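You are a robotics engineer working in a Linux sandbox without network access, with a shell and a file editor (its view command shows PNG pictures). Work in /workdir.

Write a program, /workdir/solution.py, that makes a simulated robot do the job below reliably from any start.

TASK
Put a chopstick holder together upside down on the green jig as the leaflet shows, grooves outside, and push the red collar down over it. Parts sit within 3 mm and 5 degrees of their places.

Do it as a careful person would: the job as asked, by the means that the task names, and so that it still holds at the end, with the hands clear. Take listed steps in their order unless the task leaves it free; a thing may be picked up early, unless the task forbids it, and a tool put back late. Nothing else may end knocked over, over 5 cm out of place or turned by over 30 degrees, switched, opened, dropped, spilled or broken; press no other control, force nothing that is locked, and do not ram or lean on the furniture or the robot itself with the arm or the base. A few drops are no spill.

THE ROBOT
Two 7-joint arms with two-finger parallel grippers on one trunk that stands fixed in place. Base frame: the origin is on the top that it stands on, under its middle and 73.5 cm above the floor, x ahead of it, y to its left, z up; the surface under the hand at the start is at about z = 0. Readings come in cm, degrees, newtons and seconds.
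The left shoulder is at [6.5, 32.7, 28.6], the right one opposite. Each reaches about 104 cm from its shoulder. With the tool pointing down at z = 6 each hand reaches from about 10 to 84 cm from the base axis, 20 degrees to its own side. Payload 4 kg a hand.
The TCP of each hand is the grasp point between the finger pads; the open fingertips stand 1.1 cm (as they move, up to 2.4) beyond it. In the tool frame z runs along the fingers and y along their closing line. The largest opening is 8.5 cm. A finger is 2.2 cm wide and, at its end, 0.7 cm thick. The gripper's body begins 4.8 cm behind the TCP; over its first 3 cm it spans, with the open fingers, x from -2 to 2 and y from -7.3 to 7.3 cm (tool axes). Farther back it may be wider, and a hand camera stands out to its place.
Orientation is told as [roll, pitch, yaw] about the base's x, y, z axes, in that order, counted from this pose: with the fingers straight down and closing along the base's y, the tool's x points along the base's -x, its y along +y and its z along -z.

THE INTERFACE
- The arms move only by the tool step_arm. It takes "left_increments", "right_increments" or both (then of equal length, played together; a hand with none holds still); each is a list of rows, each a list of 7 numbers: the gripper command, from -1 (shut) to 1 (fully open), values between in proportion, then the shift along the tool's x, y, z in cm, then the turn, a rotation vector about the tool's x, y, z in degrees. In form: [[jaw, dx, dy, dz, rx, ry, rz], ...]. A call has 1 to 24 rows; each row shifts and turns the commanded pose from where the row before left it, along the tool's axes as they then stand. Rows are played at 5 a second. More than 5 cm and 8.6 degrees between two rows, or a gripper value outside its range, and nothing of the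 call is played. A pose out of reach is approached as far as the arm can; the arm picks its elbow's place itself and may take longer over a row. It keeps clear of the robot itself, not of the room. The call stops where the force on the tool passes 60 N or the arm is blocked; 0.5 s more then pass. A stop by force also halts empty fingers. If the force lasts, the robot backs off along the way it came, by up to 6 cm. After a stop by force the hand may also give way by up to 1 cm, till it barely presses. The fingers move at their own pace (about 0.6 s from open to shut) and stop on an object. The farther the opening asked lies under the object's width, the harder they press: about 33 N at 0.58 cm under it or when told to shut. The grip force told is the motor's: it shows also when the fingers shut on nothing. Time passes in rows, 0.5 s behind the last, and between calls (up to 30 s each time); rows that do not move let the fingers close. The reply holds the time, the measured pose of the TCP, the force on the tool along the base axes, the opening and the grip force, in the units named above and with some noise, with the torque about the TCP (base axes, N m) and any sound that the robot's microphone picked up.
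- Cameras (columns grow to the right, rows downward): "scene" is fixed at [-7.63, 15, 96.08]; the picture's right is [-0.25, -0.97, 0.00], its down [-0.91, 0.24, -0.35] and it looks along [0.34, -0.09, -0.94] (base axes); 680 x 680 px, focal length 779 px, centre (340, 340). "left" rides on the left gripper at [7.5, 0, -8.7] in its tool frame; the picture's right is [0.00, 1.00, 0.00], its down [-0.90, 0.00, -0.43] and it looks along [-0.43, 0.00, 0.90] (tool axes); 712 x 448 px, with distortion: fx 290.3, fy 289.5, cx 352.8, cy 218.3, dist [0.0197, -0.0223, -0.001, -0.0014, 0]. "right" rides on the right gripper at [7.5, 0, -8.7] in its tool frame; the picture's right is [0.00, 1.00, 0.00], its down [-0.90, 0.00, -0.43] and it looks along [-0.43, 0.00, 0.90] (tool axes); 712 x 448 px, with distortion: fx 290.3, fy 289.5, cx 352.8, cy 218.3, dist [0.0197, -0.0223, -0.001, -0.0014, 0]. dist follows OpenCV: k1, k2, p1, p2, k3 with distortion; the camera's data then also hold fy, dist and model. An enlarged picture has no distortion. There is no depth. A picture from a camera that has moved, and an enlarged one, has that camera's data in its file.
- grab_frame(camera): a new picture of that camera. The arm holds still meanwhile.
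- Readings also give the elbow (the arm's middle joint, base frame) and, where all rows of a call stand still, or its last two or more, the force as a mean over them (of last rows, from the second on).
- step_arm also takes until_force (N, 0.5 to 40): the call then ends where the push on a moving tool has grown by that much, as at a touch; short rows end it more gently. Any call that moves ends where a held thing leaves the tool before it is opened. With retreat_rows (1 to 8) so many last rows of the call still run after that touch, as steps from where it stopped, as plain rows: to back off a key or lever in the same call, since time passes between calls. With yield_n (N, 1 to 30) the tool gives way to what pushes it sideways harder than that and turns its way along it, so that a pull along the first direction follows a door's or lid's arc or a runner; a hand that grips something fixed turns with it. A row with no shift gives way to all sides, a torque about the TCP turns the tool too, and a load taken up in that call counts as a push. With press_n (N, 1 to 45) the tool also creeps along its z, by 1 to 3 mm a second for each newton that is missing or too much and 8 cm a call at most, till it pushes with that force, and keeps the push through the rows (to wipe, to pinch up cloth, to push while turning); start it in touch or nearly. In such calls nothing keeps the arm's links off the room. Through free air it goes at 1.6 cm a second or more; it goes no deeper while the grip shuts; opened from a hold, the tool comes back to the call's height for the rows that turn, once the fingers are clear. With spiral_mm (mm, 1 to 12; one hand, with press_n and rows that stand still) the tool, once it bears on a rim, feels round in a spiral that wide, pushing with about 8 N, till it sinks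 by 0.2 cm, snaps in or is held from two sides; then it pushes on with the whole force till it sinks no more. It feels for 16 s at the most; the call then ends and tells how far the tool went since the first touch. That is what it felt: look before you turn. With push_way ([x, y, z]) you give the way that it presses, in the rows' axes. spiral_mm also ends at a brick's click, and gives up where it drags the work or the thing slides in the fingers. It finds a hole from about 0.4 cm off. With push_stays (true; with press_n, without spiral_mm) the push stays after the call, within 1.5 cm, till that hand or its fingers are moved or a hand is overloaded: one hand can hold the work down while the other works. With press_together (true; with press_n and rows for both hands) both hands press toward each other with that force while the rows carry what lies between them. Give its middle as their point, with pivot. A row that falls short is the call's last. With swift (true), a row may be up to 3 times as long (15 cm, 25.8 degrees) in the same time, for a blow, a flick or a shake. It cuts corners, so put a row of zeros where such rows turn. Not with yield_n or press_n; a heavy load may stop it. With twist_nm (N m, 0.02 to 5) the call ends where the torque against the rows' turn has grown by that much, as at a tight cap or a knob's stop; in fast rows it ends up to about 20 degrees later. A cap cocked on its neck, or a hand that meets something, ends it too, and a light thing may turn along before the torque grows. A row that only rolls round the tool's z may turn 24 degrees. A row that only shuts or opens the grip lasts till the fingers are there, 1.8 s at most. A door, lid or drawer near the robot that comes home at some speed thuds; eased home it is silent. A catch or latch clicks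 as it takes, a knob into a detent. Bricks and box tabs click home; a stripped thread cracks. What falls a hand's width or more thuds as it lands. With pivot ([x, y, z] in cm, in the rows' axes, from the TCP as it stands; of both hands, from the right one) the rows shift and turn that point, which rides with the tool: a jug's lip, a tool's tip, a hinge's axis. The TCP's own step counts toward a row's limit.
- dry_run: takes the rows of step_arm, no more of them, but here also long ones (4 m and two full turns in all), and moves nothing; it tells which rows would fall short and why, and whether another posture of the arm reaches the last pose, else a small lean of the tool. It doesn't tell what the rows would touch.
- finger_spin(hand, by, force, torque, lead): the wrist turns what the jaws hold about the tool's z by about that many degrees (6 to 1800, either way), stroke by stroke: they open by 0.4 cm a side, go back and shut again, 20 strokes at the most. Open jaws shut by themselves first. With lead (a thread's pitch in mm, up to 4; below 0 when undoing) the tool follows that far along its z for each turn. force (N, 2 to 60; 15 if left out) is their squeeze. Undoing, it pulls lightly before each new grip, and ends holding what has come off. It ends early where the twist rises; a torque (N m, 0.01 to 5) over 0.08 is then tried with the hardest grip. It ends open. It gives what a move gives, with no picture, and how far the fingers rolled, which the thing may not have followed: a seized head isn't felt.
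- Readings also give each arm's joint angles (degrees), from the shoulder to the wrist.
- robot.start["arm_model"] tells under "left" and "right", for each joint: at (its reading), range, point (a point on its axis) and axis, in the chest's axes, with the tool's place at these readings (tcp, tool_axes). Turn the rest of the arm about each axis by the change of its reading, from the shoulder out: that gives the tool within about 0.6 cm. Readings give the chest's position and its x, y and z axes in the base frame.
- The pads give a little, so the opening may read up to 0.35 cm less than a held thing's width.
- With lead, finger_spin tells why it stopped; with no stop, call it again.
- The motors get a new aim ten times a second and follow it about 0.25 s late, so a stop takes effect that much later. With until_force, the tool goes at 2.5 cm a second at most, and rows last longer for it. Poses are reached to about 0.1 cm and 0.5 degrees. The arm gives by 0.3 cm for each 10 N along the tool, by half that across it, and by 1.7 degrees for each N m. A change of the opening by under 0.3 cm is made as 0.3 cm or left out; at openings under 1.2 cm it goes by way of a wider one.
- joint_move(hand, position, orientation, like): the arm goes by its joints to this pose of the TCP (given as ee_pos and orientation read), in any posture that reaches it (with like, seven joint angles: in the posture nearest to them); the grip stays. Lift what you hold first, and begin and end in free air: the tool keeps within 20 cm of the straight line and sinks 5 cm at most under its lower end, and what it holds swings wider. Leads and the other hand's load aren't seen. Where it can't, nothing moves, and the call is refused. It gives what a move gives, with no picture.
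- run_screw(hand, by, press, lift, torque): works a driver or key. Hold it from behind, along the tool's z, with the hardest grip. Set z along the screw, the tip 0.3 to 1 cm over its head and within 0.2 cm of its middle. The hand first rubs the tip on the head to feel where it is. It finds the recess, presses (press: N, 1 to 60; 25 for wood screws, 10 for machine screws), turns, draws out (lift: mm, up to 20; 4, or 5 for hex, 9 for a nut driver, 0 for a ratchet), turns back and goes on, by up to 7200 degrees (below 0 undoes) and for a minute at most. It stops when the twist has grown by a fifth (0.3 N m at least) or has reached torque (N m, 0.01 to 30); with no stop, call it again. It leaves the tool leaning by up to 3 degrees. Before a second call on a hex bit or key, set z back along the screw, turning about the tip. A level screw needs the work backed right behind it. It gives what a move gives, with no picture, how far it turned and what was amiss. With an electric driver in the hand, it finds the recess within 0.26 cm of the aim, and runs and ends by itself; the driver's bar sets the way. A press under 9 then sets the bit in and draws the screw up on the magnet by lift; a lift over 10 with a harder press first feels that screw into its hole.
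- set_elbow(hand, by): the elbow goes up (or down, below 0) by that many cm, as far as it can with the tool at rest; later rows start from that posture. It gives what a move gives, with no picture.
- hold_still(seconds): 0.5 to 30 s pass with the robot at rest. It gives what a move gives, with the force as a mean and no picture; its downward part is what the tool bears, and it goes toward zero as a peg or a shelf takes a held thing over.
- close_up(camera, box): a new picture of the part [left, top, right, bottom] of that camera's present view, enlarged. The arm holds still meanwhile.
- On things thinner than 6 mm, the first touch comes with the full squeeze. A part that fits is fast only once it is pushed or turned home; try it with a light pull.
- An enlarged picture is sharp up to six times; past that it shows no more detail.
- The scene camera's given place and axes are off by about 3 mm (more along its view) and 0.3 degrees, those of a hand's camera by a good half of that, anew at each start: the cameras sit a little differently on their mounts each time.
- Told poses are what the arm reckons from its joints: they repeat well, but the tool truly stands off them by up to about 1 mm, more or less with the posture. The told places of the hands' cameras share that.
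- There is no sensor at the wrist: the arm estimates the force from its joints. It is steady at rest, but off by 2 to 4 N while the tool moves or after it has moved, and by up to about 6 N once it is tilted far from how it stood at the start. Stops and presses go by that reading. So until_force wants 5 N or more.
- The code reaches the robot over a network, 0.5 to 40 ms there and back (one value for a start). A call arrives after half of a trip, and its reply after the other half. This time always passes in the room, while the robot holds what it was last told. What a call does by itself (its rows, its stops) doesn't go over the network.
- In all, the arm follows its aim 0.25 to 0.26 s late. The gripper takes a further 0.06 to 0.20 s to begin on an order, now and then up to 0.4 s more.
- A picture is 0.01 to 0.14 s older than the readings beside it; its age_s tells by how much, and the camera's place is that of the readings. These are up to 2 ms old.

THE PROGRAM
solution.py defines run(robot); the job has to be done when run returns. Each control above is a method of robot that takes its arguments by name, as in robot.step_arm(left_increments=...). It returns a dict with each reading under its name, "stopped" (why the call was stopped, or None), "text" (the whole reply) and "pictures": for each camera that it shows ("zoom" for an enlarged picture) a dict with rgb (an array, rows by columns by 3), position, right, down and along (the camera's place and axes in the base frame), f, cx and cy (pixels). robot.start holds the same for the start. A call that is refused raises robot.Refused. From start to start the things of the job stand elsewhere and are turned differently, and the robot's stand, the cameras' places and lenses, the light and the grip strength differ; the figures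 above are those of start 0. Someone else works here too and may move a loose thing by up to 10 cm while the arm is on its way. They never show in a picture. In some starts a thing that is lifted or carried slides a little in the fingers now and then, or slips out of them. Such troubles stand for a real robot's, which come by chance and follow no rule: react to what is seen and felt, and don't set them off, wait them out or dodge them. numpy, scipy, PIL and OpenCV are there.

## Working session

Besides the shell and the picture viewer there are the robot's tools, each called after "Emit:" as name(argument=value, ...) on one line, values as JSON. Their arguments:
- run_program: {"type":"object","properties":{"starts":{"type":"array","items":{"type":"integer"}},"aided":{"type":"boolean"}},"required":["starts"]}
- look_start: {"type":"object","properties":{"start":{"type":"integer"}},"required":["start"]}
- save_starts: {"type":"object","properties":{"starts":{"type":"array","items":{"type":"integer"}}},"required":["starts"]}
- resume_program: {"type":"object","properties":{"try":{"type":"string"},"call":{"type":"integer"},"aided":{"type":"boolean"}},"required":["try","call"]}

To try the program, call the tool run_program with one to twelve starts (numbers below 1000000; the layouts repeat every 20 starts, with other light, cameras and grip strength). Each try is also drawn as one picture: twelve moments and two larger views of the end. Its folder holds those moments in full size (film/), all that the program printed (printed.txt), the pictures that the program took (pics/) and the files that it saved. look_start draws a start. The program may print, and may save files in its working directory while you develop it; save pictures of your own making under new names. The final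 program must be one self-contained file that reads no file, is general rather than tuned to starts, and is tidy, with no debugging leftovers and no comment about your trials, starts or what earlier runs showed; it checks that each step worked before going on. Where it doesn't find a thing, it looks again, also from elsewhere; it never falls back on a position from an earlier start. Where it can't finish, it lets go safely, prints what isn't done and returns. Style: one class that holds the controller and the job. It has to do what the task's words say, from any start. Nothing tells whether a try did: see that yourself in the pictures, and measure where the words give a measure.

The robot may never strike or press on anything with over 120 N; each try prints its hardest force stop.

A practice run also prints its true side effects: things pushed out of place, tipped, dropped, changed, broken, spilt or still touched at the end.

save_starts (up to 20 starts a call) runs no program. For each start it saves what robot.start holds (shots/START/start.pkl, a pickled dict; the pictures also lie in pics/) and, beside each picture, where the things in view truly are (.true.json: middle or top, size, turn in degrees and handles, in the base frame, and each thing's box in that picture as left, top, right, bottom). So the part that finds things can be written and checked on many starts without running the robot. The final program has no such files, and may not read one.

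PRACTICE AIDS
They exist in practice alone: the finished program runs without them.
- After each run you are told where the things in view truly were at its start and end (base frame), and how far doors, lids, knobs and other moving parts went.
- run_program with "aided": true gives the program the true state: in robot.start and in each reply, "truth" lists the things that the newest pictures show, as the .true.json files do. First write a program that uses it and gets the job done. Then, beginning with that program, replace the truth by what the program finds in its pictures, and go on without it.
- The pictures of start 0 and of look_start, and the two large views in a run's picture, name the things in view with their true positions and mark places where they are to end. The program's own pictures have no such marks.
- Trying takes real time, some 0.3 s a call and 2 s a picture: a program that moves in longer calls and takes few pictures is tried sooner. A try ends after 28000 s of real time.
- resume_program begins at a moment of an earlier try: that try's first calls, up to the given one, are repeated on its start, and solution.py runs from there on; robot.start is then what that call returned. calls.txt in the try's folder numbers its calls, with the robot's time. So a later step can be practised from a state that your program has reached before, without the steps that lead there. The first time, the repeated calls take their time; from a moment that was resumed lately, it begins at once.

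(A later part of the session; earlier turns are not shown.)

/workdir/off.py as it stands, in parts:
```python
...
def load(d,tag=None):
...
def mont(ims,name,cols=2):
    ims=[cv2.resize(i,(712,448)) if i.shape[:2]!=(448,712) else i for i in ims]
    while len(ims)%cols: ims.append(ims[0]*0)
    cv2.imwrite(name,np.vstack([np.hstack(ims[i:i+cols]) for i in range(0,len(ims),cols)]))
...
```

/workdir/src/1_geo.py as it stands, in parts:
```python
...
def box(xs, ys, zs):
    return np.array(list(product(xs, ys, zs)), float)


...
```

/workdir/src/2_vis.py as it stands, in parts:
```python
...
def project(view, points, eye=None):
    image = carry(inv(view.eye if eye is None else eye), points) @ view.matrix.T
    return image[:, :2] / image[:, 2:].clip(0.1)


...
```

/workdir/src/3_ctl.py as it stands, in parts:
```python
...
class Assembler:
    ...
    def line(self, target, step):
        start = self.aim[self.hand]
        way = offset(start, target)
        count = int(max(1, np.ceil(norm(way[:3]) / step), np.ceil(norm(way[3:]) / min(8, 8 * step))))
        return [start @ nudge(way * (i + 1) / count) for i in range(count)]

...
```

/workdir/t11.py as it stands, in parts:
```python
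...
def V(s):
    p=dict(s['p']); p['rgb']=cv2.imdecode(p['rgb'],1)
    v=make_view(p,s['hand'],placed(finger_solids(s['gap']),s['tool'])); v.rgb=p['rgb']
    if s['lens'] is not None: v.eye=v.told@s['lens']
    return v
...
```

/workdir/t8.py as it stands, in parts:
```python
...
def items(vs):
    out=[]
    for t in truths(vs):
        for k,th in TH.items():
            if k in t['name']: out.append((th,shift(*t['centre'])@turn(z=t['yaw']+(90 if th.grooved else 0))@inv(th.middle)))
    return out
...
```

```bash
cd /workdir && cat src/4_job.py
```

```text
    # ------------------------------------------------------------------------ finding things

    def find_jig(self):
        """Finds the jig and returns the wide views that show it."""
        for _ in range(3):
            views = self.survey()
            fit = search(views, JIG, [turn(z=angle) for angle in range(-40, 50, 10)], (0.6, 0.6, 0.1, 0.3, 0.3, 7))[0]
            if fit.merit > 0.45:
                self.jig = shift(*fit.pose[:2, 3]) @ turn(z=offset(np.eye(4), fit.pose)[5])
                return views
        raise RuntimeError('the jig is not to be seen')

    def prepare(self, hand):
        """Makes this hand the working one. The first time, its camera is calibrated on the jig."""
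        self.use(hand)
        for start in 0, 30, 60:
            if hand in self.lens:
                break
            poses = [self.jig @ turn(z=start + 90 * k) @ shift(3.5, 0, (21, 27)[k % 2]) @ DOWN for k in range(4)]
            poses = [pose for pose in poses if self.margin(hand, [pose]) > 1]
            views = []
            for pose in sorted(poses, key=lambda pose: self.posture(hand, pose)[0][6]):
                self.travel(pose)
                views.append(self.picture(carry(self.jig, JIG.edges.points)))
            fit = calibrate(views, self.jig, self.screens()) if len(views) > 2 else None
            if fit and fit.share > 0.7:
                self.lens[hand], self.jig_from[hand] = fit.lens, fit.pose
        if hand not in self.lens:
            raise RuntimeError(f'the {hand} camera could not measure the jig')
        self.jig = self.jig_from[hand]

    def screens(self, jig=False):
        """The solids of the parts on the jig, and on request those of the jig itself."""
        parts = self.mounted + [Record(thing=JIG, rest=np.eye(4))] * jig
        return [planes for part in parts for planes in placed(part.thing.solids, self.jig @ part.rest)]

    @staticmethod
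    def attitudes(thing, state):
        """The ways in which a thing may rest: 'ready' as it is laid out, 'flat' on the table or 'propped' on something."""
        flat = (turn(y=-90) if thing.grooved else np.eye(4)) @ inv(thing.middle)
        slopes = [(0, angle) for angle in (-38, -25, -12, 0, 12, 25, 38)] + [(angle, 0) for angle in (-30, -15, 15, 30)]
        rests = {'ready': [(np.eye(4), 1.2)] if thing.grooved else [(flat, 1.6 * (thing is FLOOR))],
                 'flat': [(flat, 0)],
                 'propped': [(turn(*slope) @ flat, base) for slope, base in product(slopes, (0, BOARD_TOP))] + [(flat, RIM_TOP)]}
        poses = [shift(z=base - carry(pose, thing.edges.points)[:, 2].min()) @ pose for pose, base in rests[state]]
        around = 360 if thing.grooved and state != 'ready' else 180
        return [turn(z=angle) @ pose for pose in poses for angle in range(0, around, 12)]

    def take_stock(self, views, things, state='ready'):
        """Notes where the wide views show these things, away from the jig's core."""
        spread = (0.8, 0.8, 0.8, 10, 10, 8) if state == 'propped' else (0.6, 0.6, 0.1, 0.5, 0.5, 8)
        self.loose = [part for part in self.loose if all(part.thing is not thing for thing in things)]
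        for thing in things:
            for fit in search(views, thing, self.attitudes(thing, state), spread, self.screens(jig=True)):
                if fit.merit > 0.33 and norm(fit.middle[:2] - self.jig[:2, 3]) > 4:
                    self.loose.append(Record(thing=thing, pose=fit.pose, merit=fit.merit))

    def examine(self, thing, pose, grasp):
        """Measures a loose thing from close by; None if it is not there."""
        views = self.look(thing, pose, grasp)
        screens = self.screens(jig=True) + placed([RACK] * (thing.grooved and not is_fallen(thing, pose)), pose)
        fit = match(views, thing, pose, shift(*(pose @ thing.middle)[:3, 3]), (1.1, 1.1, 0.6, 5, 5, 5), screens)
        return self.grooves_first(views, thing, fit.pose) if fit.share > 0.55 else None

    @staticmethod
    def grooves_first(views, thing, pose):
        """A side's pose turned so that x points out of the grooved face."""
        if not thing.grooved:
            return pose
        poses = pose, pose @ turn(z=180)
        contrasts = [groove_contrast(views, thing, option) for option in poses]
        return poses[np.argmax([0.05 if contrast is None else contrast for contrast in contrasts])]

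    def inspect(self, thing, plan):
        """Measures a part on the jig; None if it is not there."""
        self.prepare(plan.hand)
        pose = self.jig @ plan.seat
        views = self.look(thing, pose, pose @ plan.grasp)
        if thing is FLOOR:
            spread = 0.3, 0.3, 0.8, 3, 3, 45
        elif thing is COLLAR:
            pose, spread = pose @ shift(z=1.7), (0.3, 0.3, 2.7, 4, 4, 2)
        else:
            pose, spread = pose @ shift(z=0.7) @ turn(y=1.5), (0.15, 0.3, 1, 6, 2, 1)
        fit = match(views, thing, pose, pose, spread, self.screens(jig=True))
        bare_core = thing is FLOOR and fit.pose[2, 3] < CORE_TOP - 0.3
        return fit.pose if fit.share > 0.58 and not bare_core else None

    # ------------------------------------------------------------------------ picking up

    def on_jig(self, pose):
        return norm(pose[:2, 3] - self.jig[:2, 3]) < 4.5 and pose[2, 3] < SIDE_TOP

    def grasps(self, thing, pose):
        """Tool poses in a part's frame, with their leans and the part's width between the fingers.

        The fingertips stay above what the part rests on. A fallen side is taken by its edges, the camera at its foot.
        """
        if is_fallen(thing, pose):
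            face = turn(z=0 if pose[2, 0] > 0 else 180) @ turn(y=90)
            sites = [(shift(z=along) @ face @ shift(z=-0.22) @ turn(z=180), thing.foot - 0.1 * (along - 1.1))
                     for along in (5.5, 4, 6.5, 2.5)]
        elif thing.grooved:
            depth = 1.3 if self.on_jig(pose) else 2.1
            sites = [(turn(z=angle) @ shift(-0.8, 0, SIDE_LENGTH - depth), thing.width) for angle in (90, -90)]
        elif thing is FLOOR:
            under = 0.7 if self.on_pedestal(pose) else -0.08
            sites = [(turn(z=angle) @ shift(z=-under), thing.width) for angle in range(0, 360, 90)]
        else:
            sites = [(turn(z=angle) @ shift(6.4, 0, 0.15), thing.width) for angle in (0, 180)]
        for lean, (site, width) in product((0, -8, 8, -16, 16, -24, 24), sites):
            corner = 1.1 * np.sin(np.radians(abs(lean)))
            yield site @ shift(z=corner) @ turn(y=lean) @ shift(z=fingertip(width)) @ DOWN, abs(lean), width

    def on_pedestal(self, pose):
        """Whether the floor lies level at its pedestal's height, off the jig's board."""
        return abs(pose[2, 3] - 1.6) < 0.3 and pose[2, 2] > 0.995 and abs((inv(self.jig) @ pose)[:2, 3]).max() > 11

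    def obstacles(self, pose):
        """Points on what stands near a part: the jig's tower, the other parts, the mast and the arms' feet."""
        points = [carry(self.jig, box((-3.5, 0, 3.5), (-3.5, 0, 3.5), np.linspace(4, SIDE_TOP, 5))),
                  box((-4, 0, 4, 7.5), (-4, 0, 4), (4, 8, 12))]
        points += [box((1.5, 6, 10.5), np.add(33 * sign, (-4.5, 0, 4.5)), range(4, 33, 4)) for sign in (1, -1)]
        points += [carry(part.pose, part.thing.outline.points) for part in self.loose
                   if norm(part.pose[:3, 3] - pose[:3, 3]) > 3 and part.merit > 0.45]
        return np.vstack(points)

    def destinations(self, thing, pose, seat, hand, grasp):
        """Where a grasp may take a part: its seat, in any of its equal turns, or for a fallen side a meeting of the hands.

        Each comes with the room that the joints have there.
        """
        if is_fallen(thing, pose):
            sign, taker = SIDE_OF[hand], OTHER[hand]
            for aside in sorted((-8, -4, 0, 4), key=lambda y: -abs(y - self.jig[1, 3])):
                tool = shift(31, aside, 23) @ turn(x=-45 * sign) @ turn(z=-90 * sign) @ DOWN
                meeting = tool @ inv(grasp)
                takes = [meeting @ turn(z=angle) @ shift(z=SIDE_LENGTH) @ DOWN for angle in (90, -90)]
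                rooms = [self.margin(taker, [take] + self.lookouts(thing, meeting, take)) for take in takes]
                yield meeting, min(5, self.margin(hand, [tool, tool @ shift(z=-7)]), *rooms)
        else:
            for angle in range(0, 360, {FLOOR.name: 90, COLLAR.name: 180}.get(thing.name, 360)):
                rest = seat @ turn(z=angle)
                put = self.jig @ rest @ grasp
                yield rest, self.margin(hand, [put] + self.lookouts(thing, self.jig @ rest, put))

    def plan(self, thing, pose, seat, hands=('left', 'right')):
        """The hand, grasp and destination with the most room for the joints and around the hand."""
        obstacles, best = self.obstacles(pose), None
        for (number, (grasp, lean, width)), hand in product(enumerate(self.grasps(thing, pose)), hands):
            pick, key = pose @ grasp, (thing.name, hand, number)
            body = finger_solids(min(FULL_GAP, width + 2))[::2] + [CAMERA_BODY]
            merit = 2 * min(3, clearance(carry(inv(pick), obstacles), body)) - 0.3 * lean + (hand == self.hand)
            merit -= 0.1 * max(0, norm(pick[:2, 3] - SHOULDER[:2] * (1, SIDE_OF[hand])) - 55)
            merit -= 8 * self.failed_grasps.count(key)
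            if best and merit + 10 <= best.merit:
                continue
            room = self.margin(hand, [pick] + self.lookouts(thing, pose, pick))
            for rest, there in self.destinations(thing, pose, seat, hand, grasp) if room > 1 else ():
                if there > 1 and (not best or merit + min(room, there) > best.merit):
                    best = Record(merit=merit + min(room, there), hand=hand, grasp=grasp, width=width, seat=rest, key=key)
        if not best:
            raise RuntimeError(f'no hand can reach the {thing.name}')
        return best

    def pick(self, thing, pose, plan):
        """Closes the fingers on a part, without moving it yet."""
        grasp = pose @ plan.grasp
        self.failed_grasps.append(plan.key)
        self.travel(raised(grasp @ shift(z=-5), LOOK_HEIGHT))
        self.jaws(min(FULL_GAP, plan.width + (2.2 if thing is COLLAR else 1.4)))
        self.move(grasp @ shift(z=-3.5))
        if not self.feel(grasp) and norm(offset(grasp, self.measured())[:3]) > 0.25:
            raise RuntimeError(f'the fingers met something on their way to the {thing.name}')
        self.jaws(0)
        if abs(self.gap() - plan.width + 0.05) > 0.25:
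            raise RuntimeError(f'the fingers did not close on the {thing.name}')
        self.failed_grasps.pop()
        self.loads[self.hand] = Record(thing=thing, grip=inv(plan.grasp), width=plan.width, source=pose)

    def pass_over(self, thing, pose, seat, plan):
        """Picks a fallen side up by its edges and gives it to the other hand; returns that hand's plan."""
        giver, taker, meeting = plan.hand, OTHER[plan.hand], plan.seat
        self.pick(thing, pose, plan)
        self.bring(meeting)
        self.hand = taker
        pose = self.examine(thing, meeting, meeting @ self.plan(thing, meeting, seat, [taker]).grasp)
        if pose is None:
            raise RuntimeError(f'the {thing.name} is not seen in the {giver} hand')
        taking = self.plan(thing, pose, seat, [taker])
        self.pick(thing, pose, taking)
        self.held.source = self.stands.get(thing.name, self.loads[giver].source)
        self.hand = giver
        self.release(plan.width + 1.4)
        self.move(self.aim[giver] @ shift(z=-7), 1.5)
        self.prepare(taker)
        return taking

    # ------------------------------------------------------------------------ carrying

    def holding_at(self, pose):
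        """The tool's pose that brings the held part to this one."""
        return pose @ inv(self.held.grip)

    def measure_grip(self):
        """Measures how the part lies between the fingers now, and tells how far it has moved since the last time."""
        thing, before = self.held.thing, self.held.grip
        view = self.picture(carry(self.measured() @ before, thing.edges.points))
        tool = self.measured()
        pads = tool @ shift(z=fingertip(self.held.width) - 0.6)
        across, roll = (0.2, 0.3) if self.held.width < 1 else (0.5, 4 if self.held.width > 3 else 0.3)
        for slide, tilt in (0.6, 6), (0.9, 35):
            fit = match([view], thing, tool @ shift(z=slide - 0.3) @ before, pads,
                        (across, 0.08, slide, roll, tilt, 0.4), self.screens(jig=True))
            if fit.share > 0.55:
                self.held.grip = inv(tool) @ fit.pose
                return norm(carry(self.held.grip, thing.edges.points) - carry(before, thing.edges.points), axis=1).max()
        raise RuntimeError(f'the {thing.name} is not seen in the hand')

    def hover(self, pose):
        """Holds the part at this pose, going by where it really sits in the hand."""
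        for _ in range(3):
            moved = self.measure_grip()
            self.move(self.holding_at(pose), 1)
            if moved < 0.25:
                break

    def bring(self, pose):
        """Draws the held part up out of where it rests, and carries it to this pose."""
        self.move(shift(z=3) @ self.aim[self.hand], 1)
        self.travel(self.holding_at(pose), TRAVEL_HEIGHT + 2)
        self.hover(pose)

    def lowest_fingertip(self, tool):
        width = self.held.width
        return carry(inv(self.jig) @ tool, box((-1.1, 1.1), (-width / 2, width / 2), [fingertip(width)]))[:, 2].min()

    def lower(self, pose, force=7):
        """Lowers the held part to this pose and tells whether it got there."""
        target = self.holding_at(pose)
        return self.feel(target, force, 0.3) or norm(offset(target, self.measured())[:3]) < 0.2

    # ------------------------------------------------------------------------ the steps

    def set_floor(self, seat):
        """Threads the floor on the pin as far as the fingers can go, and lets it slide onto the core."""
        over = seat @ shift(z=3)
        self.bring(over)
        for _ in range(3):
            rest = max(0.03, CORE_TOP + 0.08 - self.lowest_fingertip(self.holding_at(seat)))
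            self.move(self.holding_at(seat @ shift(z=1.5)), 0.7)
            if self.lower(seat @ shift(z=rest)):
                self.release(FLOOR.width + 0.8)
                return self.move(shift(z=5) @ self.aim[self.hand], 1.5)
            self.move(self.holding_at(over), 0.7)
            self.hover(over)
        raise RuntimeError('the floor does not go on the pin')

    def set_side(self, seat):
        """Lowers a side into the jig's trough till the inner finger is just over the floor, and leans it on the core."""
        over, upright = seat @ shift(1.2, 0, 3.8), turn(y=1.5)
        in_trough = self.on_jig(self.measured() @ self.held.grip)
        if not in_trough:
            self.bring(over)
        for attempt in range(3):
            rest = max(0.0, CORE_TOP + FLOOR_THICKNESS + 0.1 - self.lowest_fingertip(self.holding_at(seat)))
            if attempt or not in_trough:
                self.move(self.holding_at(seat @ shift(z=2.8) @ upright), 0.7)
            if self.lower(seat @ shift(z=rest + 0.3) @ upright, 9) and self.lower(seat @ shift(z=rest), 9):
                tool = self.holding_at(seat @ shift(z=rest))
                self.release(1.3)
                for inwards in 0.45, 0.1:
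                    self.move(seat @ shift(-inwards) @ inv(seat) @ tool, 0.15)
                return self.move(shift(z=5) @ self.aim[self.hand], 1.5)
            self.move(self.holding_at(seat @ shift(z=2.8) @ upright), 0.7)
            self.move(self.holding_at(over), 0.7)
            self.hover(over)
        raise RuntimeError('the side does not go into the trough')

    def scoop(self, seat, corner):
        """The collar's poses that gather the sides' tops: one corner dips round two sides and draws them in,
        till the opposite corner comes down outside the other two."""
        x, y = corner
        angle = offset(self.jig, seat)[5]
        return [self.jig @ shift(x * out, y * out, SIDE_TOP + height) @ turn(-y * tilt, x * tilt) @ turn(z=angle)
                for out, height, tilt in SCOOP]

    def set_collar(self, seat):
        over = shift(z=SIDE_TOP + 2.5 - COLLAR_SEAT) @ seat
        self.bring(over)
        corners = [corner for corner in ((1, 1), (-1, -1), (1, -1), (-1, 1))
                   if self.margin(self.hand, [self.holding_at(self.scoop(seat, corner)[1])]) > 1]
        for corner in corners + corners[:1]:
            path = self.scoop(seat, corner)
            self.move(self.holding_at(path[0]), 1)
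            if all(self.lower(pose, 15) for pose in path[1:]):
                self.measure_grip()
                miss = offset(path[-1], self.measured() @ self.held.grip)
                if miss[2] < 0.25 and norm(miss[3:5]) < 3:
                    self.lower(shift(z=0.3) @ seat, 8)
                    self.release(COLLAR.width + 1.8)
                    return self.move(shift(z=8) @ self.aim[self.hand], 1.5)
            self.move(shift(z=3) @ self.aim[self.hand], 0.5)
            self.hover(over)
        raise RuntimeError('the collar does not go over the sides')

    def push_collar(self, seat, height):
        """Pushes on the collar's frame with one fingertip on either side of the holder."""
        opening = 7.0
        tools = [seat @ shift(z=COLLAR_THICKNESS + fingertip(opening)) @ turn(z=angle) @ DOWN for angle in range(0, 360, 90)]
        tool = max(tools, key=lambda pose: self.margin(self.hand, [pose]) - 0.01 * abs(offset(self.aim[self.hand], pose)[5]))
        self.travel(raised(tool, LOOK_HEIGHT))
        self.jaws(opening)
        self.feel(shift(z=height + 0.4) @ tool, 10, 0.6)
        self.feel(tool, 15, 0.1)
        self.move(raised(self.aim[self.hand], LOOK_HEIGHT), 1.5)

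    def is_seated(self, thing, seat, pose):
        if pose is None:
            return False
        miss = offset(self.jig @ seat, pose)
        if thing is FLOOR:
            return norm(miss[:2]) < 0.2 and abs(miss[2]) < 0.2 and norm(miss[3:]) < 3
        if thing is COLLAR:
            return norm(miss[:2]) < 0.25 and -0.3 < miss[2] < 0.12 and norm(miss[3:]) < 3
        across = offset(self.jig @ seat @ thing.middle, pose @ thing.middle)[1]
        return abs(miss[0]) < 0.2 and abs(across) < 0.2 and miss[2] < 0.2 and abs(miss[3]) < 1.5 and abs(miss[5]) < 3

    def choose_part(self, thing, seat):
        """Of the loose parts of this kind, the clearest one on the seat's side of the jig."""
        parts = [part for part in self.loose if part.thing is thing]
        if not parts:
            return None
        wanted = np.sign(seat[0, 3] + seat[1, 3])
        part = max(parts, key=lambda part: part.merit + 0.2 * wanted * np.sign((inv(self.jig) @ part.pose)[1, 3]))
        self.loose = [other for other in self.loose if other is not part]
        return part.pose

    def find_loose(self, thing, seat):
        """Visits the noted parts of this kind till one is really there, and returns its pose; else None."""
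        while (pose := self.choose_part(thing, seat)) is not None:
            try:
                plan = self.plan(thing, pose, seat)
            except RuntimeError:
                continue
            if is_fallen(thing, pose):
                self.prepare(OTHER[plan.hand])
            self.prepare(plan.hand)
            pose = self.examine(thing, pose, pose @ plan.grasp)
            if pose is not None:
                return pose
        return None

    def fetch(self, thing, seat):
        """The pose of a loose part of this kind. If none is where it was noted, the table is searched anew."""
        pose = self.find_loose(thing, seat)
        if pose is None:
            views = self.survey()
            for state in 'ready', 'flat', 'propped':
                if pose is None:
                    self.take_stock(views, [thing], state)
                    pose = self.find_loose(thing, seat)
        if pose is None:
            raise RuntimeError(f'no {thing.name} is to be seen within reach')
        return pose

    def is_done(self, thing, plan):
        """Looks at a seat and, if the collar is there, pushes it home; returns the part's pose and whether it sits."""
        pose = self.inspect(thing, plan)
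        for _ in range(3 if thing is COLLAR else 0):
            if pose is not None and not self.is_seated(thing, plan.seat, pose):
                self.push_collar(self.jig @ plan.seat, offset(self.jig @ plan.seat, pose)[2])
                pose = self.inspect(thing, plan)
        return pose, self.is_seated(thing, plan.seat, pose)

    def mount(self, thing, seat):
        """Brings one part to its seat and sees that it sits there. After a mishap it is looked for anew."""
        put = {FLOOR.name: self.set_floor, COLLAR.name: self.set_collar}.get(thing.name, self.set_side)
        plan, mishap = None, None
        for attempt in range(ATTEMPTS + 1):
            try:
                pose, seated = self.is_done(thing, plan) if plan else (None, False)
                if seated:
                    return self.mounted.append(Record(thing=thing, rest=inv(self.jig) @ pose))
                if attempt == ATTEMPTS:
                    break
                if pose is None:
                    pose = self.fetch(thing, seat)
                    self.loose.append(Record(thing=thing, pose=pose, merit=1.0))
                first = self.plan(thing, pose, seat)
                self.prepare(first.hand)
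                if is_fallen(thing, pose):
                    plan = self.pass_over(thing, pose, seat, first)
                else:
                    plan = first
                    self.pick(thing, pose, plan)
                    self.stands.setdefault(thing.name, pose)
                put(self.jig @ plan.seat)
                self.loose = [part for part in self.loose if part.pose is not pose]
                mishap = f'the {thing.name} does not sit in its place'
            except (RuntimeError, self.robot.Refused) as error:
                mishap = error
                self.let_go()
        raise RuntimeError(mishap)

    def let_go(self):
        """Sets down what is held where it came from, and takes the working hand up and away."""
        if self.loads[OTHER[self.hand]]:
            self.release(max(self.opening[self.hand], self.gap() + 1.4))
            self.move(self.aim[self.hand] @ shift(z=-7), 1.5)
            self.use(OTHER[self.hand])
        for _ in range(3):
            try:
                if self.held:
                    self.bring(shift(z=3.5) @ self.held.source)
                    if self.lower(self.held.source):
                        self.release(self.held.width + 0.8)
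            except (RuntimeError, self.robot.Refused):
                continue
        if self.held:
            self.lower(self.held.source)
        self.release(max(self.opening[self.hand], self.gap() + 0.8))
        self.play(self.line(raised(self.aim[self.hand], TRAVEL_HEIGHT), 1.5))

    def work(self):
        side_seat = shift(SEAT_RADIUS, 0, BOARD_TOP) @ turn(y=-SIDE_LEAN)
        steps = [('the floor', FLOOR, shift(z=CORE_TOP)),
                 ('the left narrow side', NARROW, turn(z=90) @ side_seat),
                 ('the right narrow side', NARROW, turn(z=-90) @ side_seat),
                 ('the near wide side', WIDE, turn(z=180) @ side_seat),
                 ('the far wide side', WIDE, side_seat),
                 ('the collar', COLLAR, shift(z=COLLAR_SEAT) @ turn(z=90))]
        try:
            self.use('right')
            self.take_stock(self.find_jig(), [FLOOR, NARROW, WIDE, COLLAR])
            while steps:
                self.mount(*steps[0][1:])
                steps.pop(0)
            print('The holder is put together and the collar is pushed down.')
        except (RuntimeError, self.robot.Refused) as error:
            print(f"Not done: {', '.join(step[0] for step in steps)} ({error}).")
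            self.let_go()
        try:
            self.park()
        except (RuntimeError, self.robot.Refused) as error:
            print(f'The hand could not be parked ({error}).')


def run(robot):
    Assembler(robot).work()
```

```bash
cd /workdir && cat src/dev.py src/dev_drop.py ed.py lg.sh ev.sh t9.py t11.py show.py; ls runs; ls runs/016* | head -30
```

```text
import pickle, traceback, time, functools
np.set_printoptions(precision=2, suppress=True, linewidth=200)
LOG = open('log.txt', 'w')
def log(*a): print(*a, file=LOG, flush=True)
SAVED, CUR, NOTES = [], {}, []
def _truth(j, thing, pose):
    T = [t for t in (CUR.get('truth') or []) if thing.name in t['name']]
    if not T or pose is None: return ''
    c = (pose @ thing.middle)[:3, 3]; t = min(T, key=lambda t: norm(c - t['centre']))
    return f"TRUE {np.array(t['centre']) - j.jig[:3, 3]} y{t['yaw']} t{t['tilt']} err {c - t['centre']}"
def _wrap(name, after=None):
    f = getattr(Assembler, name)
    @functools.wraps(f)
    def g(self, *a, **k):
        CUR.setdefault('stack', []).append(name); n = len(SAVED)
        try: r = f(self, *a, **k)
        except Exception as e:
            if not getattr(e, 'seen', 0):
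                e.seen = 1; log('  !!', CUR['calls'], self.reading['time'], '/'.join(CUR['stack']), repr(e)[:200]); NOTES.append(str(e)[:60])
                if not isinstance(e, (RuntimeError, self.robot.Refused)): log(traceback.format_exc())
            raise
        finally: CUR['stack'].pop()
        if after: log(f"{CUR['calls']} {self.reading['time']:.0f}s v{n}-{len(SAVED)} {self.hand[0]} {name}", after(self, r, *a, **k))
        return r
    setattr(Assembler, name, g)
_match = match
def match(views, thing, pose, pivot, spread, screens=(), count=3000):
    r = _match(views, thing, pose, pivot, spread, screens, count); CUR['share'] = round(r.share, 2)
    if len(views) < 3: SAVED[-1].setdefault('fits', []).append((thing.name, pose, pivot, r.pose, r.share, list(screens)))
    return r
_gc = groove_contrast
def groove_contrast(*a):
    r = _gc(*a); CUR['g'] = (CUR.get('g', ()) + (r if r is None else round(float(r), 2),))[-2:]; return r
_wrap('examine', lambda j, r, th, p, g: f"{th.name} {CUR['share']} {None if r is None else offset(p, r)} {CUR.get('g')} {_truth(j, th, r)}")
_wrap('inspect', lambda j, r, th, p: f"{th.name} {CUR['share']} {None if r is None else offset(j.jig @ p.seat, r)} ok={j.is_seated(th, p.seat, r)} {_truth(j, th, r)}")
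_wrap('measure_grip', lambda j, r: f"{CUR['share']} moved {r:.2f} total {offset(np.eye(4), inv(shift(z=1.7)) @ j.held.grip @ CUR['grasp'] @ shift(z=1.7))} {_truth(j, j.held.thing, j.measured() @ j.held.grip)}")
_wrap('plan', lambda j, r, *a: (CUR.update(grasp=r.grasp), f"{r.key} {r.merit:.1f}")[1])
_wrap('take_stock', lambda j, r, v, th, *a: str(a) + ' '.join(f"{p.thing.name[:2]}{(p.pose @ p.thing.middle)[:3, 3].round().astype(int)}{p.merit:.2f}" for p in j.loose if any(p.thing is t for t in th)))
_wrap('pick', lambda j, r, *a: f"gap {j.gap()}")
_wrap('push_collar', lambda j, r, *a: '')
for _n in ('mount', 'fetch', 'prepare', 'survey', 'travel', 'set_floor', 'set_side', 'set_collar', 'pass_over', 'bring', 'hover', 'let_go', 'park', 'lower'): _wrap(_n)
def run(robot):
    j = Assembler(robot); CUR['calls'] = 0
    class R:
        def __getattr__(s, n):
            f = getattr(robot, n)
            if n in ('Refused', 'start'): return f
            def g(**k):
                CUR['calls'] += 1; r = f(**k); CUR['truth'] = r.get('truth')
                if r.get('stopped'): log('   stop', CUR['calls'], '/'.join(CUR.get('stack', [])[1:]), r[j.hand + '_ee_pos'], r[j.hand + '_force'], r['stopped'][:70])
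                for l in r['text'].split('\n'):
                    if 'sound' in l or 'heard' in l: log('   snd', CUR['calls'], l[:100])
                if n in ('grab_frame', 'close_up'):
                    p = dict(r['pictures']['zoom' if n == 'close_up' else k['camera']]); p['rgb'] = cv2.imencode('.png', p['rgb'])[1]
                    SAVED.append(dict(p=p, hand=j.hand, tool=j.measured(), gap=j.gap(), truth=r.get('truth'), lens=j.lens.get(j.hand), jig=j.jig, tag=CUR['stack'][-1]))
                return r
            return g
    j.robot = R(); t0 = time.process_time()
    try: j.work()
    except Exception: log(traceback.format_exc()); print('EXC')
    log('cpu', round(time.process_time() - t0), 'pics', len(SAVED)); print([n.replace('the ', '')[:34] for n in NOTES])
    pickle.dump(SAVED, open('views.pkl', 'wb'))

_bring = Assembler.bring
def _dropping(self, pose):
    name = self.held.thing.name
    rng = CUR.setdefault('rng', np.random.default_rng(int(self.robot.start['pictures']['scene']['rgb'].sum())))
    todo = CUR.setdefault('todo', dict(DROPS))
    if todo.get(name, 0) and self.held.width == self.held.thing.width and not self.on_jig(self.held.source) and 'let_go' not in CUR['stack'] and not CUR.pop('skip', 0):
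        todo[name] -= 1; CUR['skip'] = 1
        self.move(shift(z=3) @ self.aim[self.hand], 1)
        a, b = self.aim[self.hand], raised(self.holding_at(pose), 27)
        u = rng.uniform(-0.3, 1)
        self.move(raised(a, 27 + min(0, u) * 25))
        if u > 0: self.move(shift(*(u * (b - self.aim[self.hand])[:3, 3])) @ self.aim[self.hand])
        at = self.aim[self.hand][:3, 3]
        self.release(self.held.width + 1); self.robot.hold_still(seconds=2)
        T = self.robot.grab_frame(camera='scene').get('truth') or []
        log('DROP', name, at - self.jig[:3, 3], [(np.array(t['centre']) - self.jig[:3, 3], t['yaw'], t['tilt']) for t in T if name in t['name']])
        self.jaws(0)
        raise RuntimeError('test drop')
    return _bring(self, pose)
Assembler.bring = _dropping
DROPS = {'narrow side': 1, 'wide side': 1, 'collar': 1, 'floor': 1}
def sub(f,a,b):
    f={'g':'src/1_geo.py','v':'src/2_vis.py','c':'src/3_ctl.py','j':'src/4_job.py','d':'src/dev.py'}.get(f,f)
    s=open(f).read(); assert s.count(a)==1,(f,s.count(a),a); open(f,'w').write(s.replace(a,b))
def cut(f,a,b,new):
    f={'g':'src/1_geo.py','v':'src/2_vis.py','c':'src/3_ctl.py','j':'src/4_job.py','d':'src/dev.py'}.get(f,f)
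    s=open(f).read(); i=s.index(a); k=s.index(b,i); open(f,'w').write(s[:i]+new+s[k:])
#!/bin/bash
# lg.sh run [pattern]
grep -v " plan \| pick gap" runs/$1/log.txt | sed -e 's/\[ */[/g; s/  */ /g; s/ \]/]/g; s/narrow side/N/g; s/wide side/W/g; s/measure_grip/mg/; s/RuntimeError//' | cut -c1-${W:-190}
#!/bin/bash
for d in runs/$1_start*; do r=$(basename $d); o=$(W=400 ./lg.sh $r | grep "stop\|!!\|snd\|examine.*None None\|examine.* None (\|[0-9]\] ok=False\|Traceback" | sed -e 's/stopped[^:]*: the held thing.*/LEFT/; s/stopped[^:]*: the force on the tool changed.*/TOUCH/; s/ TRUE.*//' | grep -v "slipped out\|snd.*thud" | cut -c1-120); [ -n "$o" ] && echo "== ${r#*start}" && echo "$o"; done; true
from off import *
st=pickle.load(open(sorted(glob.glob('shots/*/start.pkl'))[0],'rb'))
class R: start=st
j=Assembler(R)
print(np.array(st['arm_model']['right']['range']).T)
if __name__=='__main__':
  for z in (2.5,19,27):
    print(z,[ (r,j.posture('right',shift(6+r,-33,z)@turn(z=90)@DOWN)[0][[1,3,5]].round().astype(int).tolist()) for r in (14,18,22,26,30)])
  for c,yaw in (((24,-27.1),46),((21.8,-27.4),-24),((24.9,-25.3),176),((20,-27),100),((6.3,-17.4),107)):
    j.jig=shift(35,6); pose=shift(*c)@turn(z=yaw); out=[]
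    for n,(g,lean) in enumerate(j.grasps(COLLAR,pose)):
        p=pose@g; out.append(round(j.margin('right',[p]+j.lookouts(COLLAR,pose,p))))
    print(c,out)
from off import *
TH={t.name:t for t in (JIG,FLOOR,COLLAR,NARROW,WIDE)}
def V(s):
    p=dict(s['p']); p['rgb']=cv2.imdecode(p['rgb'],1)
    v=make_view(p,s['hand'],placed(finger_solids(s['gap']),s['tool'])); v.rgb=p['rgb']
    if s['lens'] is not None: v.eye=v.told@s['lens']
    return v
if __name__=='__main__':
  rng=np.random.default_rng(1); res={}
  for d in sys.argv[1:]:
    S=pickle.load(open(f'runs/{d}/views.pkl','rb'))
    for i,s in enumerate(S):
        if s['tag'] not in ('examine','inspect','measure_grip') or not s.get('fits'): continue
        name,pose,pivot,old,share,scr=s['fits'][-1]; th=TH[name]
        vs=[V(s)] if s['tag']=='measure_grip' else [V(S[i-1]),V(s)]
        if s['tag']=='examine': sp=(1.1,1.1,.6,5,5,5); pose=pivot@nudge(rng.uniform(-.6,.6,6)*sp)@inv(pivot)@old
        elif s['tag']=='measure_grip': sp=(.6,.05,.8,.3,8,.3); pose=pivot@shift(z=.4)@inv(pivot)@pose
        elif th is FLOOR: sp=(.3,.3,.8,3,3,45)
        elif th is COLLAR: sp=(.3,.3,2.5,4,4,2); pose=shift(z=1.5)@pose; pivot=pose
        else: sp=(.15,.3,.9,6,2,1); pose=pose@shift(z=.6)@turn(y=1.5); pivot=pose
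        t0=time.time(); f=match(vs,th,pose,pivot,sp,scr); t=time.time()-t0
        e=min(norm(carry(f.pose@turn(z=a),th.edges.points)-carry(old,th.edges.points),axis=1).max() for a in (0,90,180,270))
        res.setdefault((s['tag'],name),[]).append((share,f.share,e,t))
        if share>.55 and (e>.12 or f.share<share-.1) or share<=.55 and f.share>.45: print(d,i,s['tag'],name,round(share,2),round(f.share,2),round(e,2))
  for k,v in res.items(): v=np.array(v); print(k,len(v),v[v[:,0]>.55].mean(0),v[v[:,0]>.55,1].min().round(2))
from off import *
TH={t.name:t for t in (JIG,FLOOR,COLLAR,NARROW,WIDE)}
d=sys.argv[1]; S=pickle.load(open(f'/workdir/runs/{d}/views.pkl','rb')); ims=[]
for a in sys.argv[2:]:
    i=int(a); s=S[i]; p=dict(s['p']); p['rgb']=cv2.imdecode(p['rgb'],1)
    v=make_view(p,s['hand'],placed(finger_solids(s['gap']),s['tool'])); v.rgb=p['rgb']
    if s.get('lens') is not None: v.eye=v.told@s['lens']
    F=s.get('fits') or (S[i+1].get('fits') if i+1<len(S) and S[i+1]['tag']==s['tag'] else None)
    im=draw(v,[(TH[F[-1][0]],F[-1][3])],F[-1][5]) if F else draw(v,[])
    cv2.putText(im,f"{i} {s['tag']} {F[-1][4] if F else 0:.2f}",(5,20),0,.6,(255,255,255),2); ims.append(im)
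mont(ims,'/workdir/v/a.png')
002_start10
003_start10
004_start10
005_start10
006_start7
007_start7
008_start0
008_start1
008_start12
008_start2
008_start3
008_start4
008_start5
008_start7
009_start20
009_start21
009_start22
009_start23
009_start24
009_start25
009_start26
009_start27
009_start28
009_start29
010_start31
010_start32
011_start31
011_start32
012_start33
012_start34
012_start35
012_start36
013_start33
013_start36
013_start37
013_start38
013_start39
013_start40
013_start41
013_start42
014_start43
014_start44
014_start45
014_start46
014_start47
014_start48
014_start49
014_start50
014_start51
014_start52
014_start54
014_start55
015_start0
015_start11
015_start12
015_start18
015_start8
016_start48
016_start52
016_start56
016_start57
017_start33
017_start36
017_start38
017_start41
017_start46
runs/016_start48:
calls.txt
film
film.png
log.txt
pics
printed.txt
solution.py
views.pkl

runs/016_start52:
calls.txt
film
film.png
log.txt
pics
printed.txt
solution.py
views.pkl

runs/016_start56:
calls.txt
film
film.png
log.txt
pics
printed.txt
solution.py
views.pkl
```

View /workdir/start0/pics/000_scene.png

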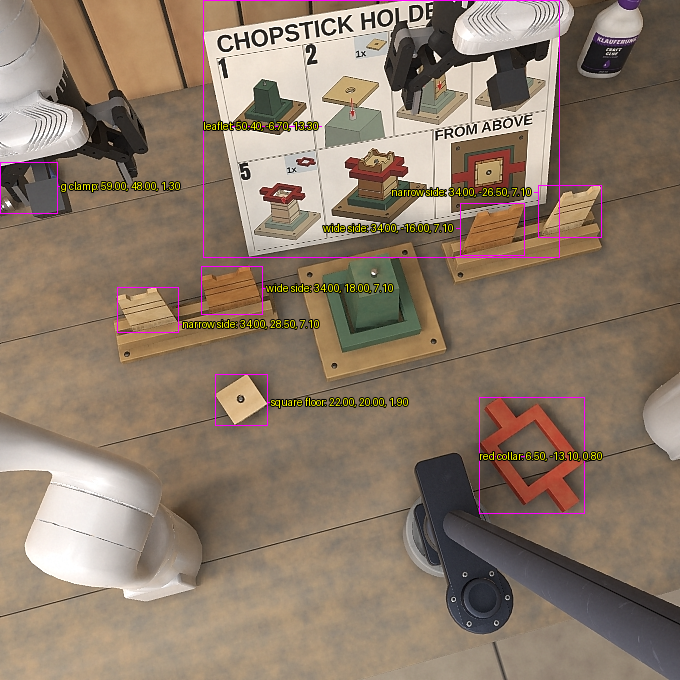

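```bash
cd /workdir && sed -n '/def pick/,/def holding_at/p;/def bring/,/def lowest/p' src_014/4_job.py; for s in 48 52 56 57; do grep DROP runs/016_start$s/log.txt | sed 's/array//g; s/  */ /g' | cut -c1-230; done; cat off.py | head -40
```

```text
    def pick(self, thing, pose, plan):
        grasp = pose @ plan.grasp
        self.failed_grasps.append(plan.key)
        self.travel(raised(shift(z=5) @ grasp, LOOK_HEIGHT))
        self.jaws(thing.width + (2.2 if thing is COLLAR else 1.4))
        self.move(grasp @ shift(z=-3.5))
        if not self.feel(grasp) and norm(offset(grasp, self.measured())[:3]) > 0.25:
            raise RuntimeError(f'the fingers met something on their way to the {thing.name}')
        self.jaws(0)
        if abs(self.gap() - thing.width + 0.05) > 0.25:
            raise RuntimeError(f'the fingers did not close on the {thing.name}')
        self.failed_grasps.pop()
        self.held = Record(thing=thing, grip=inv(plan.grasp), source=pose)
        self.move(shift(z=3) @ grasp, 1)

    # ------------------------------------------------------------------------ carrying

    def holding_at(self, pose):
    def bring(self, pose):
        self.travel(self.holding_at(pose), TRAVEL_HEIGHT + 2)
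        self.hover(pose)

    def lowest_fingertip(self, tool):
DROP floor [-8.02 19.02 19.57] [(([-8.02, 18.86, 1.9 ]), -70.0, 0)]
DROP narrow side [ 2.88 -21.3 27. ] [(([-0.02, 2.86, 7.7 ]), 180.0, 3), (([ 2.88, -22.14, 9.3 ]), -90.0, 0)]
DROP floor [-0.62 1.49 27. ] [(([-0.75, 17.98, 1. ]), 96.0, 164)]
DROP narrow side [ 1.81 -16.15 27. ] []
DROP floor [-8.02 19.04 22.43] [(([-8.04, 19.04, 1.9 ]), -71.0, 0)]
DROP narrow side [-0.66 -4.38 27. ] [(([-0.04, 3.24, 7.7 ]), 180.0, 0), (([ -0.84, -14.96, 2.6 ]), 90.0, 93)]
DROP floor [-8.01 18.98 25.78] [(([-5.55, 20.09, 1.3 ]), -89.0, 28)]
DROP narrow side [ 3.99 -26.65 24.87] [(([0.05, 2.89, 7.7 ]), 180.0, 3), (([ 11.05, -17.01, 0.3 ]), 5.0, 90)]
import pickle,sys,time,glob,os
src=''.join(open(f'/workdir/src/{n}.py').read() for n in ('1_geo','2_vis','3_ctl'))
if os.path.exists('/workdir/src/4_job.py'): src+=open('/workdir/src/4_job.py').read()
exec(compile(src,'main','exec'))
np.set_printoptions(precision=2,suppress=True,linewidth=200)
def load(d,tag=None):
    out=[]
    for s in pickle.load(open(f'/workdir/runs/{d}/views.pkl','rb')):
        if tag and not s['tag'].startswith(tag): continue
        p=dict(s['p']); p['rgb']=cv2.imdecode(p['rgb'],1)
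        v=make_view(p,s['hand'],placed(finger_solids(s['gap']),s['tool'])); v.rgb=p['rgb']; v.s=s
        if s.get('lens') is not None: v.eye=v.told@s['lens']
        out.append(v)
    return out
def draw(v,items,screens=()):
    im=np.ascontiguousarray(v.rgb[...,::-1])
    for thing,pose in items:
        P=carry(pose,thing.edges.points); ok=in_sight(v,P,list(screens)+placed(thing.solids,pose))
        for a in project(v,P[ok]): cv2.circle(im,tuple(np.round(a*16).astype(int).tolist()),14,(255,255,0),-1,cv2.LINE_AA,4)
    return im
def mont(ims,name,cols=2):
    ims=[cv2.resize(i,(712,448)) if i.shape[:2]!=(448,712) else i for i in ims]
    while len(ims)%cols: ims.append(ims[0]*0)
    cv2.imwrite(name,np.vstack([np.hstack(ims[i:i+cols]) for i in range(0,len(ims),cols)]))
def truths(vs):
    T={}
    for v in vs:
        for t in v.s['truth']: T[t['name'],tuple(t['centre'])]=t
    return list(T.values())
```

```bash
cd /workdir && python3 - <<'E'
import json,glob
f=sorted(glob.glob('shots/0/**/*scene*.true.json',recursive=True))
print(f)
T=json.load(open(f[0]))
T=T if isinstance(T,list) else T.get('things',T)
for t in T: print({k:v for k,v in t.items() if k!='box'})
for d in sorted(glob.glob('shots/*'),key=lambda s:int(s.split('/')[1]))[:20]:
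    f=glob.glob(d+'/**/*scene*.true.json',recursive=True)[0]; T=json.load(open(f)); T=T if isinstance(T,list) else T.get('things',T)
    print(d[6:],[(t['name'][:9],[round(x) for x in t['centre'][:2]]) for t in T if not any(k in t['name'] for k in ('side','floor'))], [round(x) for t in T if 'wide' in t['name'] for x in t['centre'][:2]])
E
```

```text
['shots/0/pics/000_scene.true.json']
{'name': 'wide side', 'centre': [34.0, 18.0, 7.1], 'size': [7.0, 0.6, 11.8], 'yaw': -90.0, 'tilt': 0, 'foot_top_z': [1.2, 13.0]}
{'name': 'narrow side', 'centre': [34.0, 28.5, 7.1], 'size': [5.8, 0.6, 11.8], 'yaw': -90.0, 'tilt': 0, 'foot_top_z': [1.2, 13.0]}
{'name': 'wide side', 'centre': [34.0, -16.0, 7.1], 'size': [7.0, 0.6, 11.8], 'yaw': -90.0, 'tilt': 0, 'foot_top_z': [1.2, 13.0]}
{'name': 'narrow side', 'centre': [34.0, -26.5, 7.1], 'size': [5.8, 0.6, 11.8], 'yaw': -90.0, 'tilt': 0, 'foot_top_z': [1.2, 13.0]}
{'name': 'square floor', 'centre': [22.0, 20.0, 1.9], 'size': [4.8, 4.8, 0.5], 'yaw': -70.0, 'tilt': 0, 'foot_top_z': [1.6, 2.1]}
{'name': 'red collar', 'centre': [6.5, -13.1, 0.8], 'size': [15.6, 9.0, 1.6], 'yaw': 19.0, 'tilt': 0, 'foot_top_z': [0.0, 1.6]}
{'name': 'leaflet', 'centre': [50.4, -6.7, 13.3], 'size': [42.0, 19.3, 26.5], 'yaw': -93.0, 'tilt': 0, 'foot_top_z': [0.0, 26.5]}
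{'name': 'g clamp', 'centre': [59.0, 48.0, 1.3], 'size': [19.4, 9.9, 2.7], 'yaw': -70.0, 'tilt': 0, 'foot_top_z': [0.0, 2.7], 'handles': [[63.5, 47.0, 1.0]]}
0 [('red colla', [6, -13]), ('leaflet', [50, -7]), ('g clamp', [59, 48])] [34, 18, 34, -16]
1 [('red colla', [17, -14]), ('leaflet', [59, -12]), ('g clamp', [64, 43])] [39, 13, 39, -21]
2 [('red colla', [12, -1]), ('leaflet', [57, 28]), ('glue bott', [60, -23]), ('g clamp', [59, 68])] [34, 38, 34, 4]
3 [('red colla', [19, -17]), ('leaflet', [53, -10])] [34, 18, 34, -16]
4 [('red colla', [25, -21]), ('leaflet', [61, 13])] [39, 28, 39, -6]
5 [('red colla', [6, -17]), ('leaflet', [55, 5])] [34, 18, 34, -16]
6 [('red colla', [25, -25]), ('leaflet', [58, 3])] [39, 23, 39, -11]
7 [('red colla', [19, -17]), ('leaflet', [60, 4])] [39, 18, 39, -16]
8 [('red colla', [24, -27]), ('g clamp', [64, 53]), ('leaflet', [55, 12])] [39, 23, 39, -11]
9 [('red colla', [16, -2]), ('leaflet', [60, 17])] [39, 23, 39, -11]
10 [('red colla', [21, -8]), ('leaflet', [57, 26])] [39, 33, 39, -1]
11 [('red colla', [12, -18]), ('leaflet', [59, -6])] [39, 13, 39, -21]
12 [('red colla', [22, -27]), ('leaflet', [55, 1])] [39, 23, 39, -11]
13 [('red colla', [22, -11]), ('leaflet', [55, -1])] [34, 23, 34, -11]
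14 [('red colla', [18, -14]), ('leaflet', [54, 17]), ('g clamp', [54, 53])] [29, 23, 29, -11]
15 [('red colla', [28, -13]), ('g clamp', [64, 53]), ('leaflet', [56, 10])] [39, 23, 39, -11]
16 [('red colla', [22, -18]), ('leaflet', [59, 3])] [39, 23, 39, -11]
17 [('red colla', [15, -13]), ('leaflet', [56, 0])] [39, 13, 39, -21]
18 [('red colla', [14, -6]), ('leaflet', [61, 22])] [39, 33, 39, -1]
19 [('red colla', [20, -22]), ('leaflet', [52, 8]), ('g clamp', [59, 53])] [34, 23, 34, -11]
```

```bash
cd /workdir && cat > t14.py <<'E'
from t11 import *
S=pickle.load(open('runs/013_start40/views.pkl','rb'))
print([(i,s['tag']) for i,s in enumerate(S)][:40])
def wire(im,v,c):
    c=np.array(c)
    for i,a in enumerate(c):
        for b in c[i+1:]:
            if (abs(a-b)>1e-6).sum()==1:
                p=project(v,np.array([a,b])); cv2.line(im,*[tuple((q*16).astype(int).tolist()) for q in p],(255,255,0),1,cv2.LINE_AA,4)
ims=[]
for i in map(int,sys.argv[1:]):
    s=S[i]; v=V(s); im=np.ascontiguousarray(v.rgb[...,::-1]); J=S[-1]['jig'][:3,3]
    if s['lens'] is None: v.eye=v.told@[t['lens'] for t in S if t['hand']==s['hand'] and t['lens'] is not None][0]
    for sg in (1,-1):
        wire(im,v,box((4-2.2,4+2.2),(sg*12.25,sg*32.25),(0,1.2))+J)
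        wire(im,v,box((4-1.2,4+1.2),(sg*12.25,sg*32.25),(1.2,3.4))+J)
    ims.append(im)
mont(ims,'v/a.png')
E
python3 t14.py 1 2 5 6
```

```text
[(0, 'survey'), (1, 'survey'), (2, 'survey'), (3, 'survey'), (4, 'survey'), (5, 'survey'), (6, 'survey'), (7, 'survey'), (8, 'prepare'), (9, 'prepare'), (10, 'prepare'), (11, 'prepare'), (12, 'examine'), (13, 'examine'), (14, 'measure_grip'), (15, 'inspect'), (16, 'inspect'), (17, 'prepare'), (18, 'prepare'), (19, 'prepare'), (20, 'prepare'), (21, 'examine'), (22, 'examine'), (23, 'measure_grip'), (24, 'inspect'), (25, 'inspect'), (26, 'examine'), (27, 'examine'), (28, 'measure_grip'), (29, 'inspect'), (30, 'inspect'), (31, 'examine'), (32, 'examine'), (33, 'measure_grip'), (34, 'inspect'), (35, 'inspect'), (36, 'examine'), (37, 'examine'), (38, 'measure_grip'), (39, 'inspect')]
```

View /workdir/v/a.png

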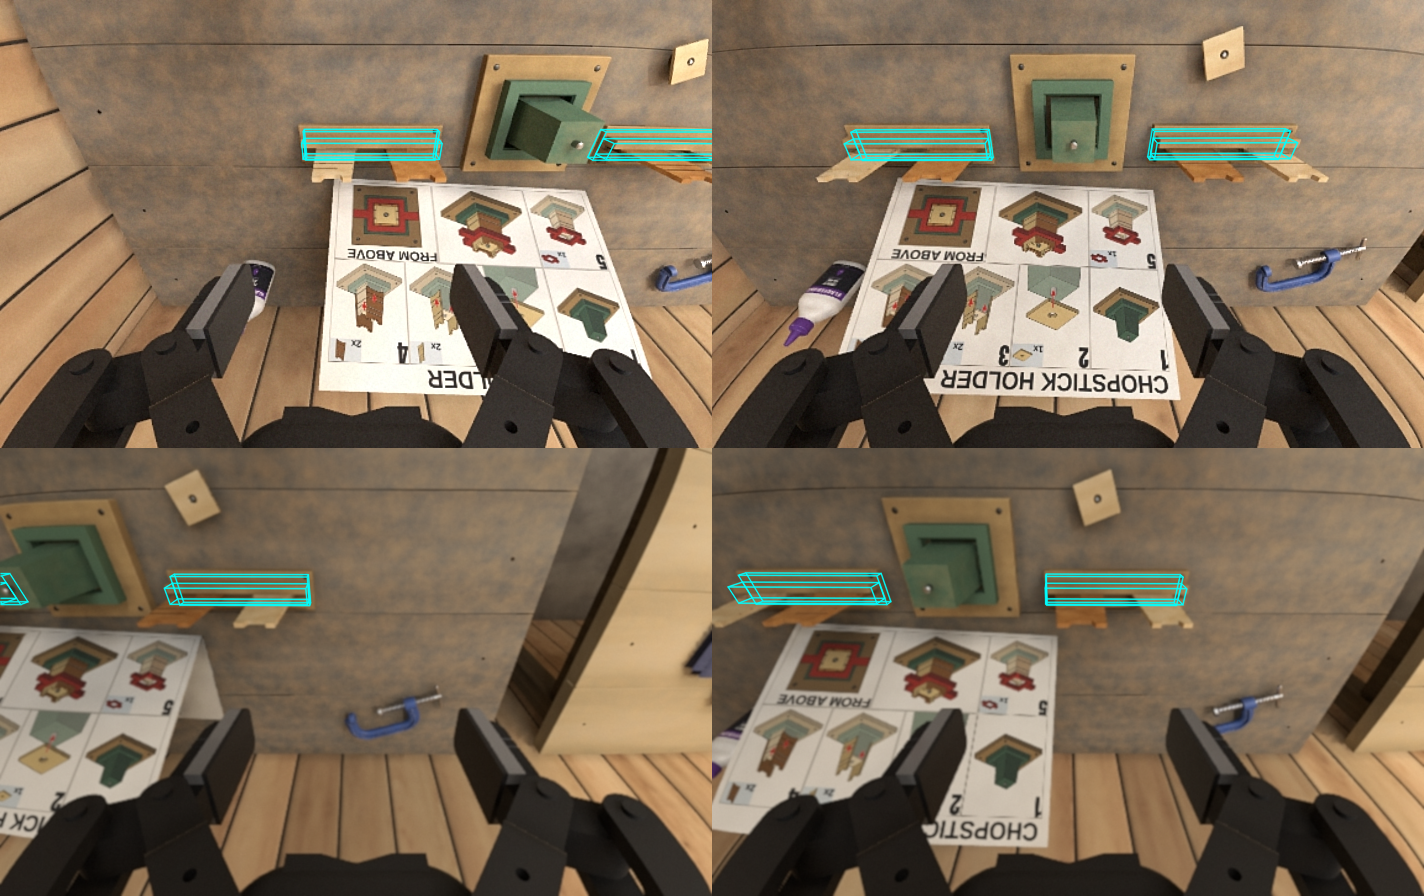

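```bash
cd /workdir && sed -i 's/(4-2.2,4+2.2),(sg\*12.25,sg\*32.25),(0,1.2)/(4-2.8,4+2.8),(sg*11.75,sg*32.75),(0,1.2)/; s/(4-1.2,4+1.2),(sg\*12.25,sg\*32.25)/(4-1.2,4+1.2),(sg*11.75,sg*32.75)/' t14.py && python3 t14.py 21 26 31 37 >/dev/null
```

```text
(no output)
```

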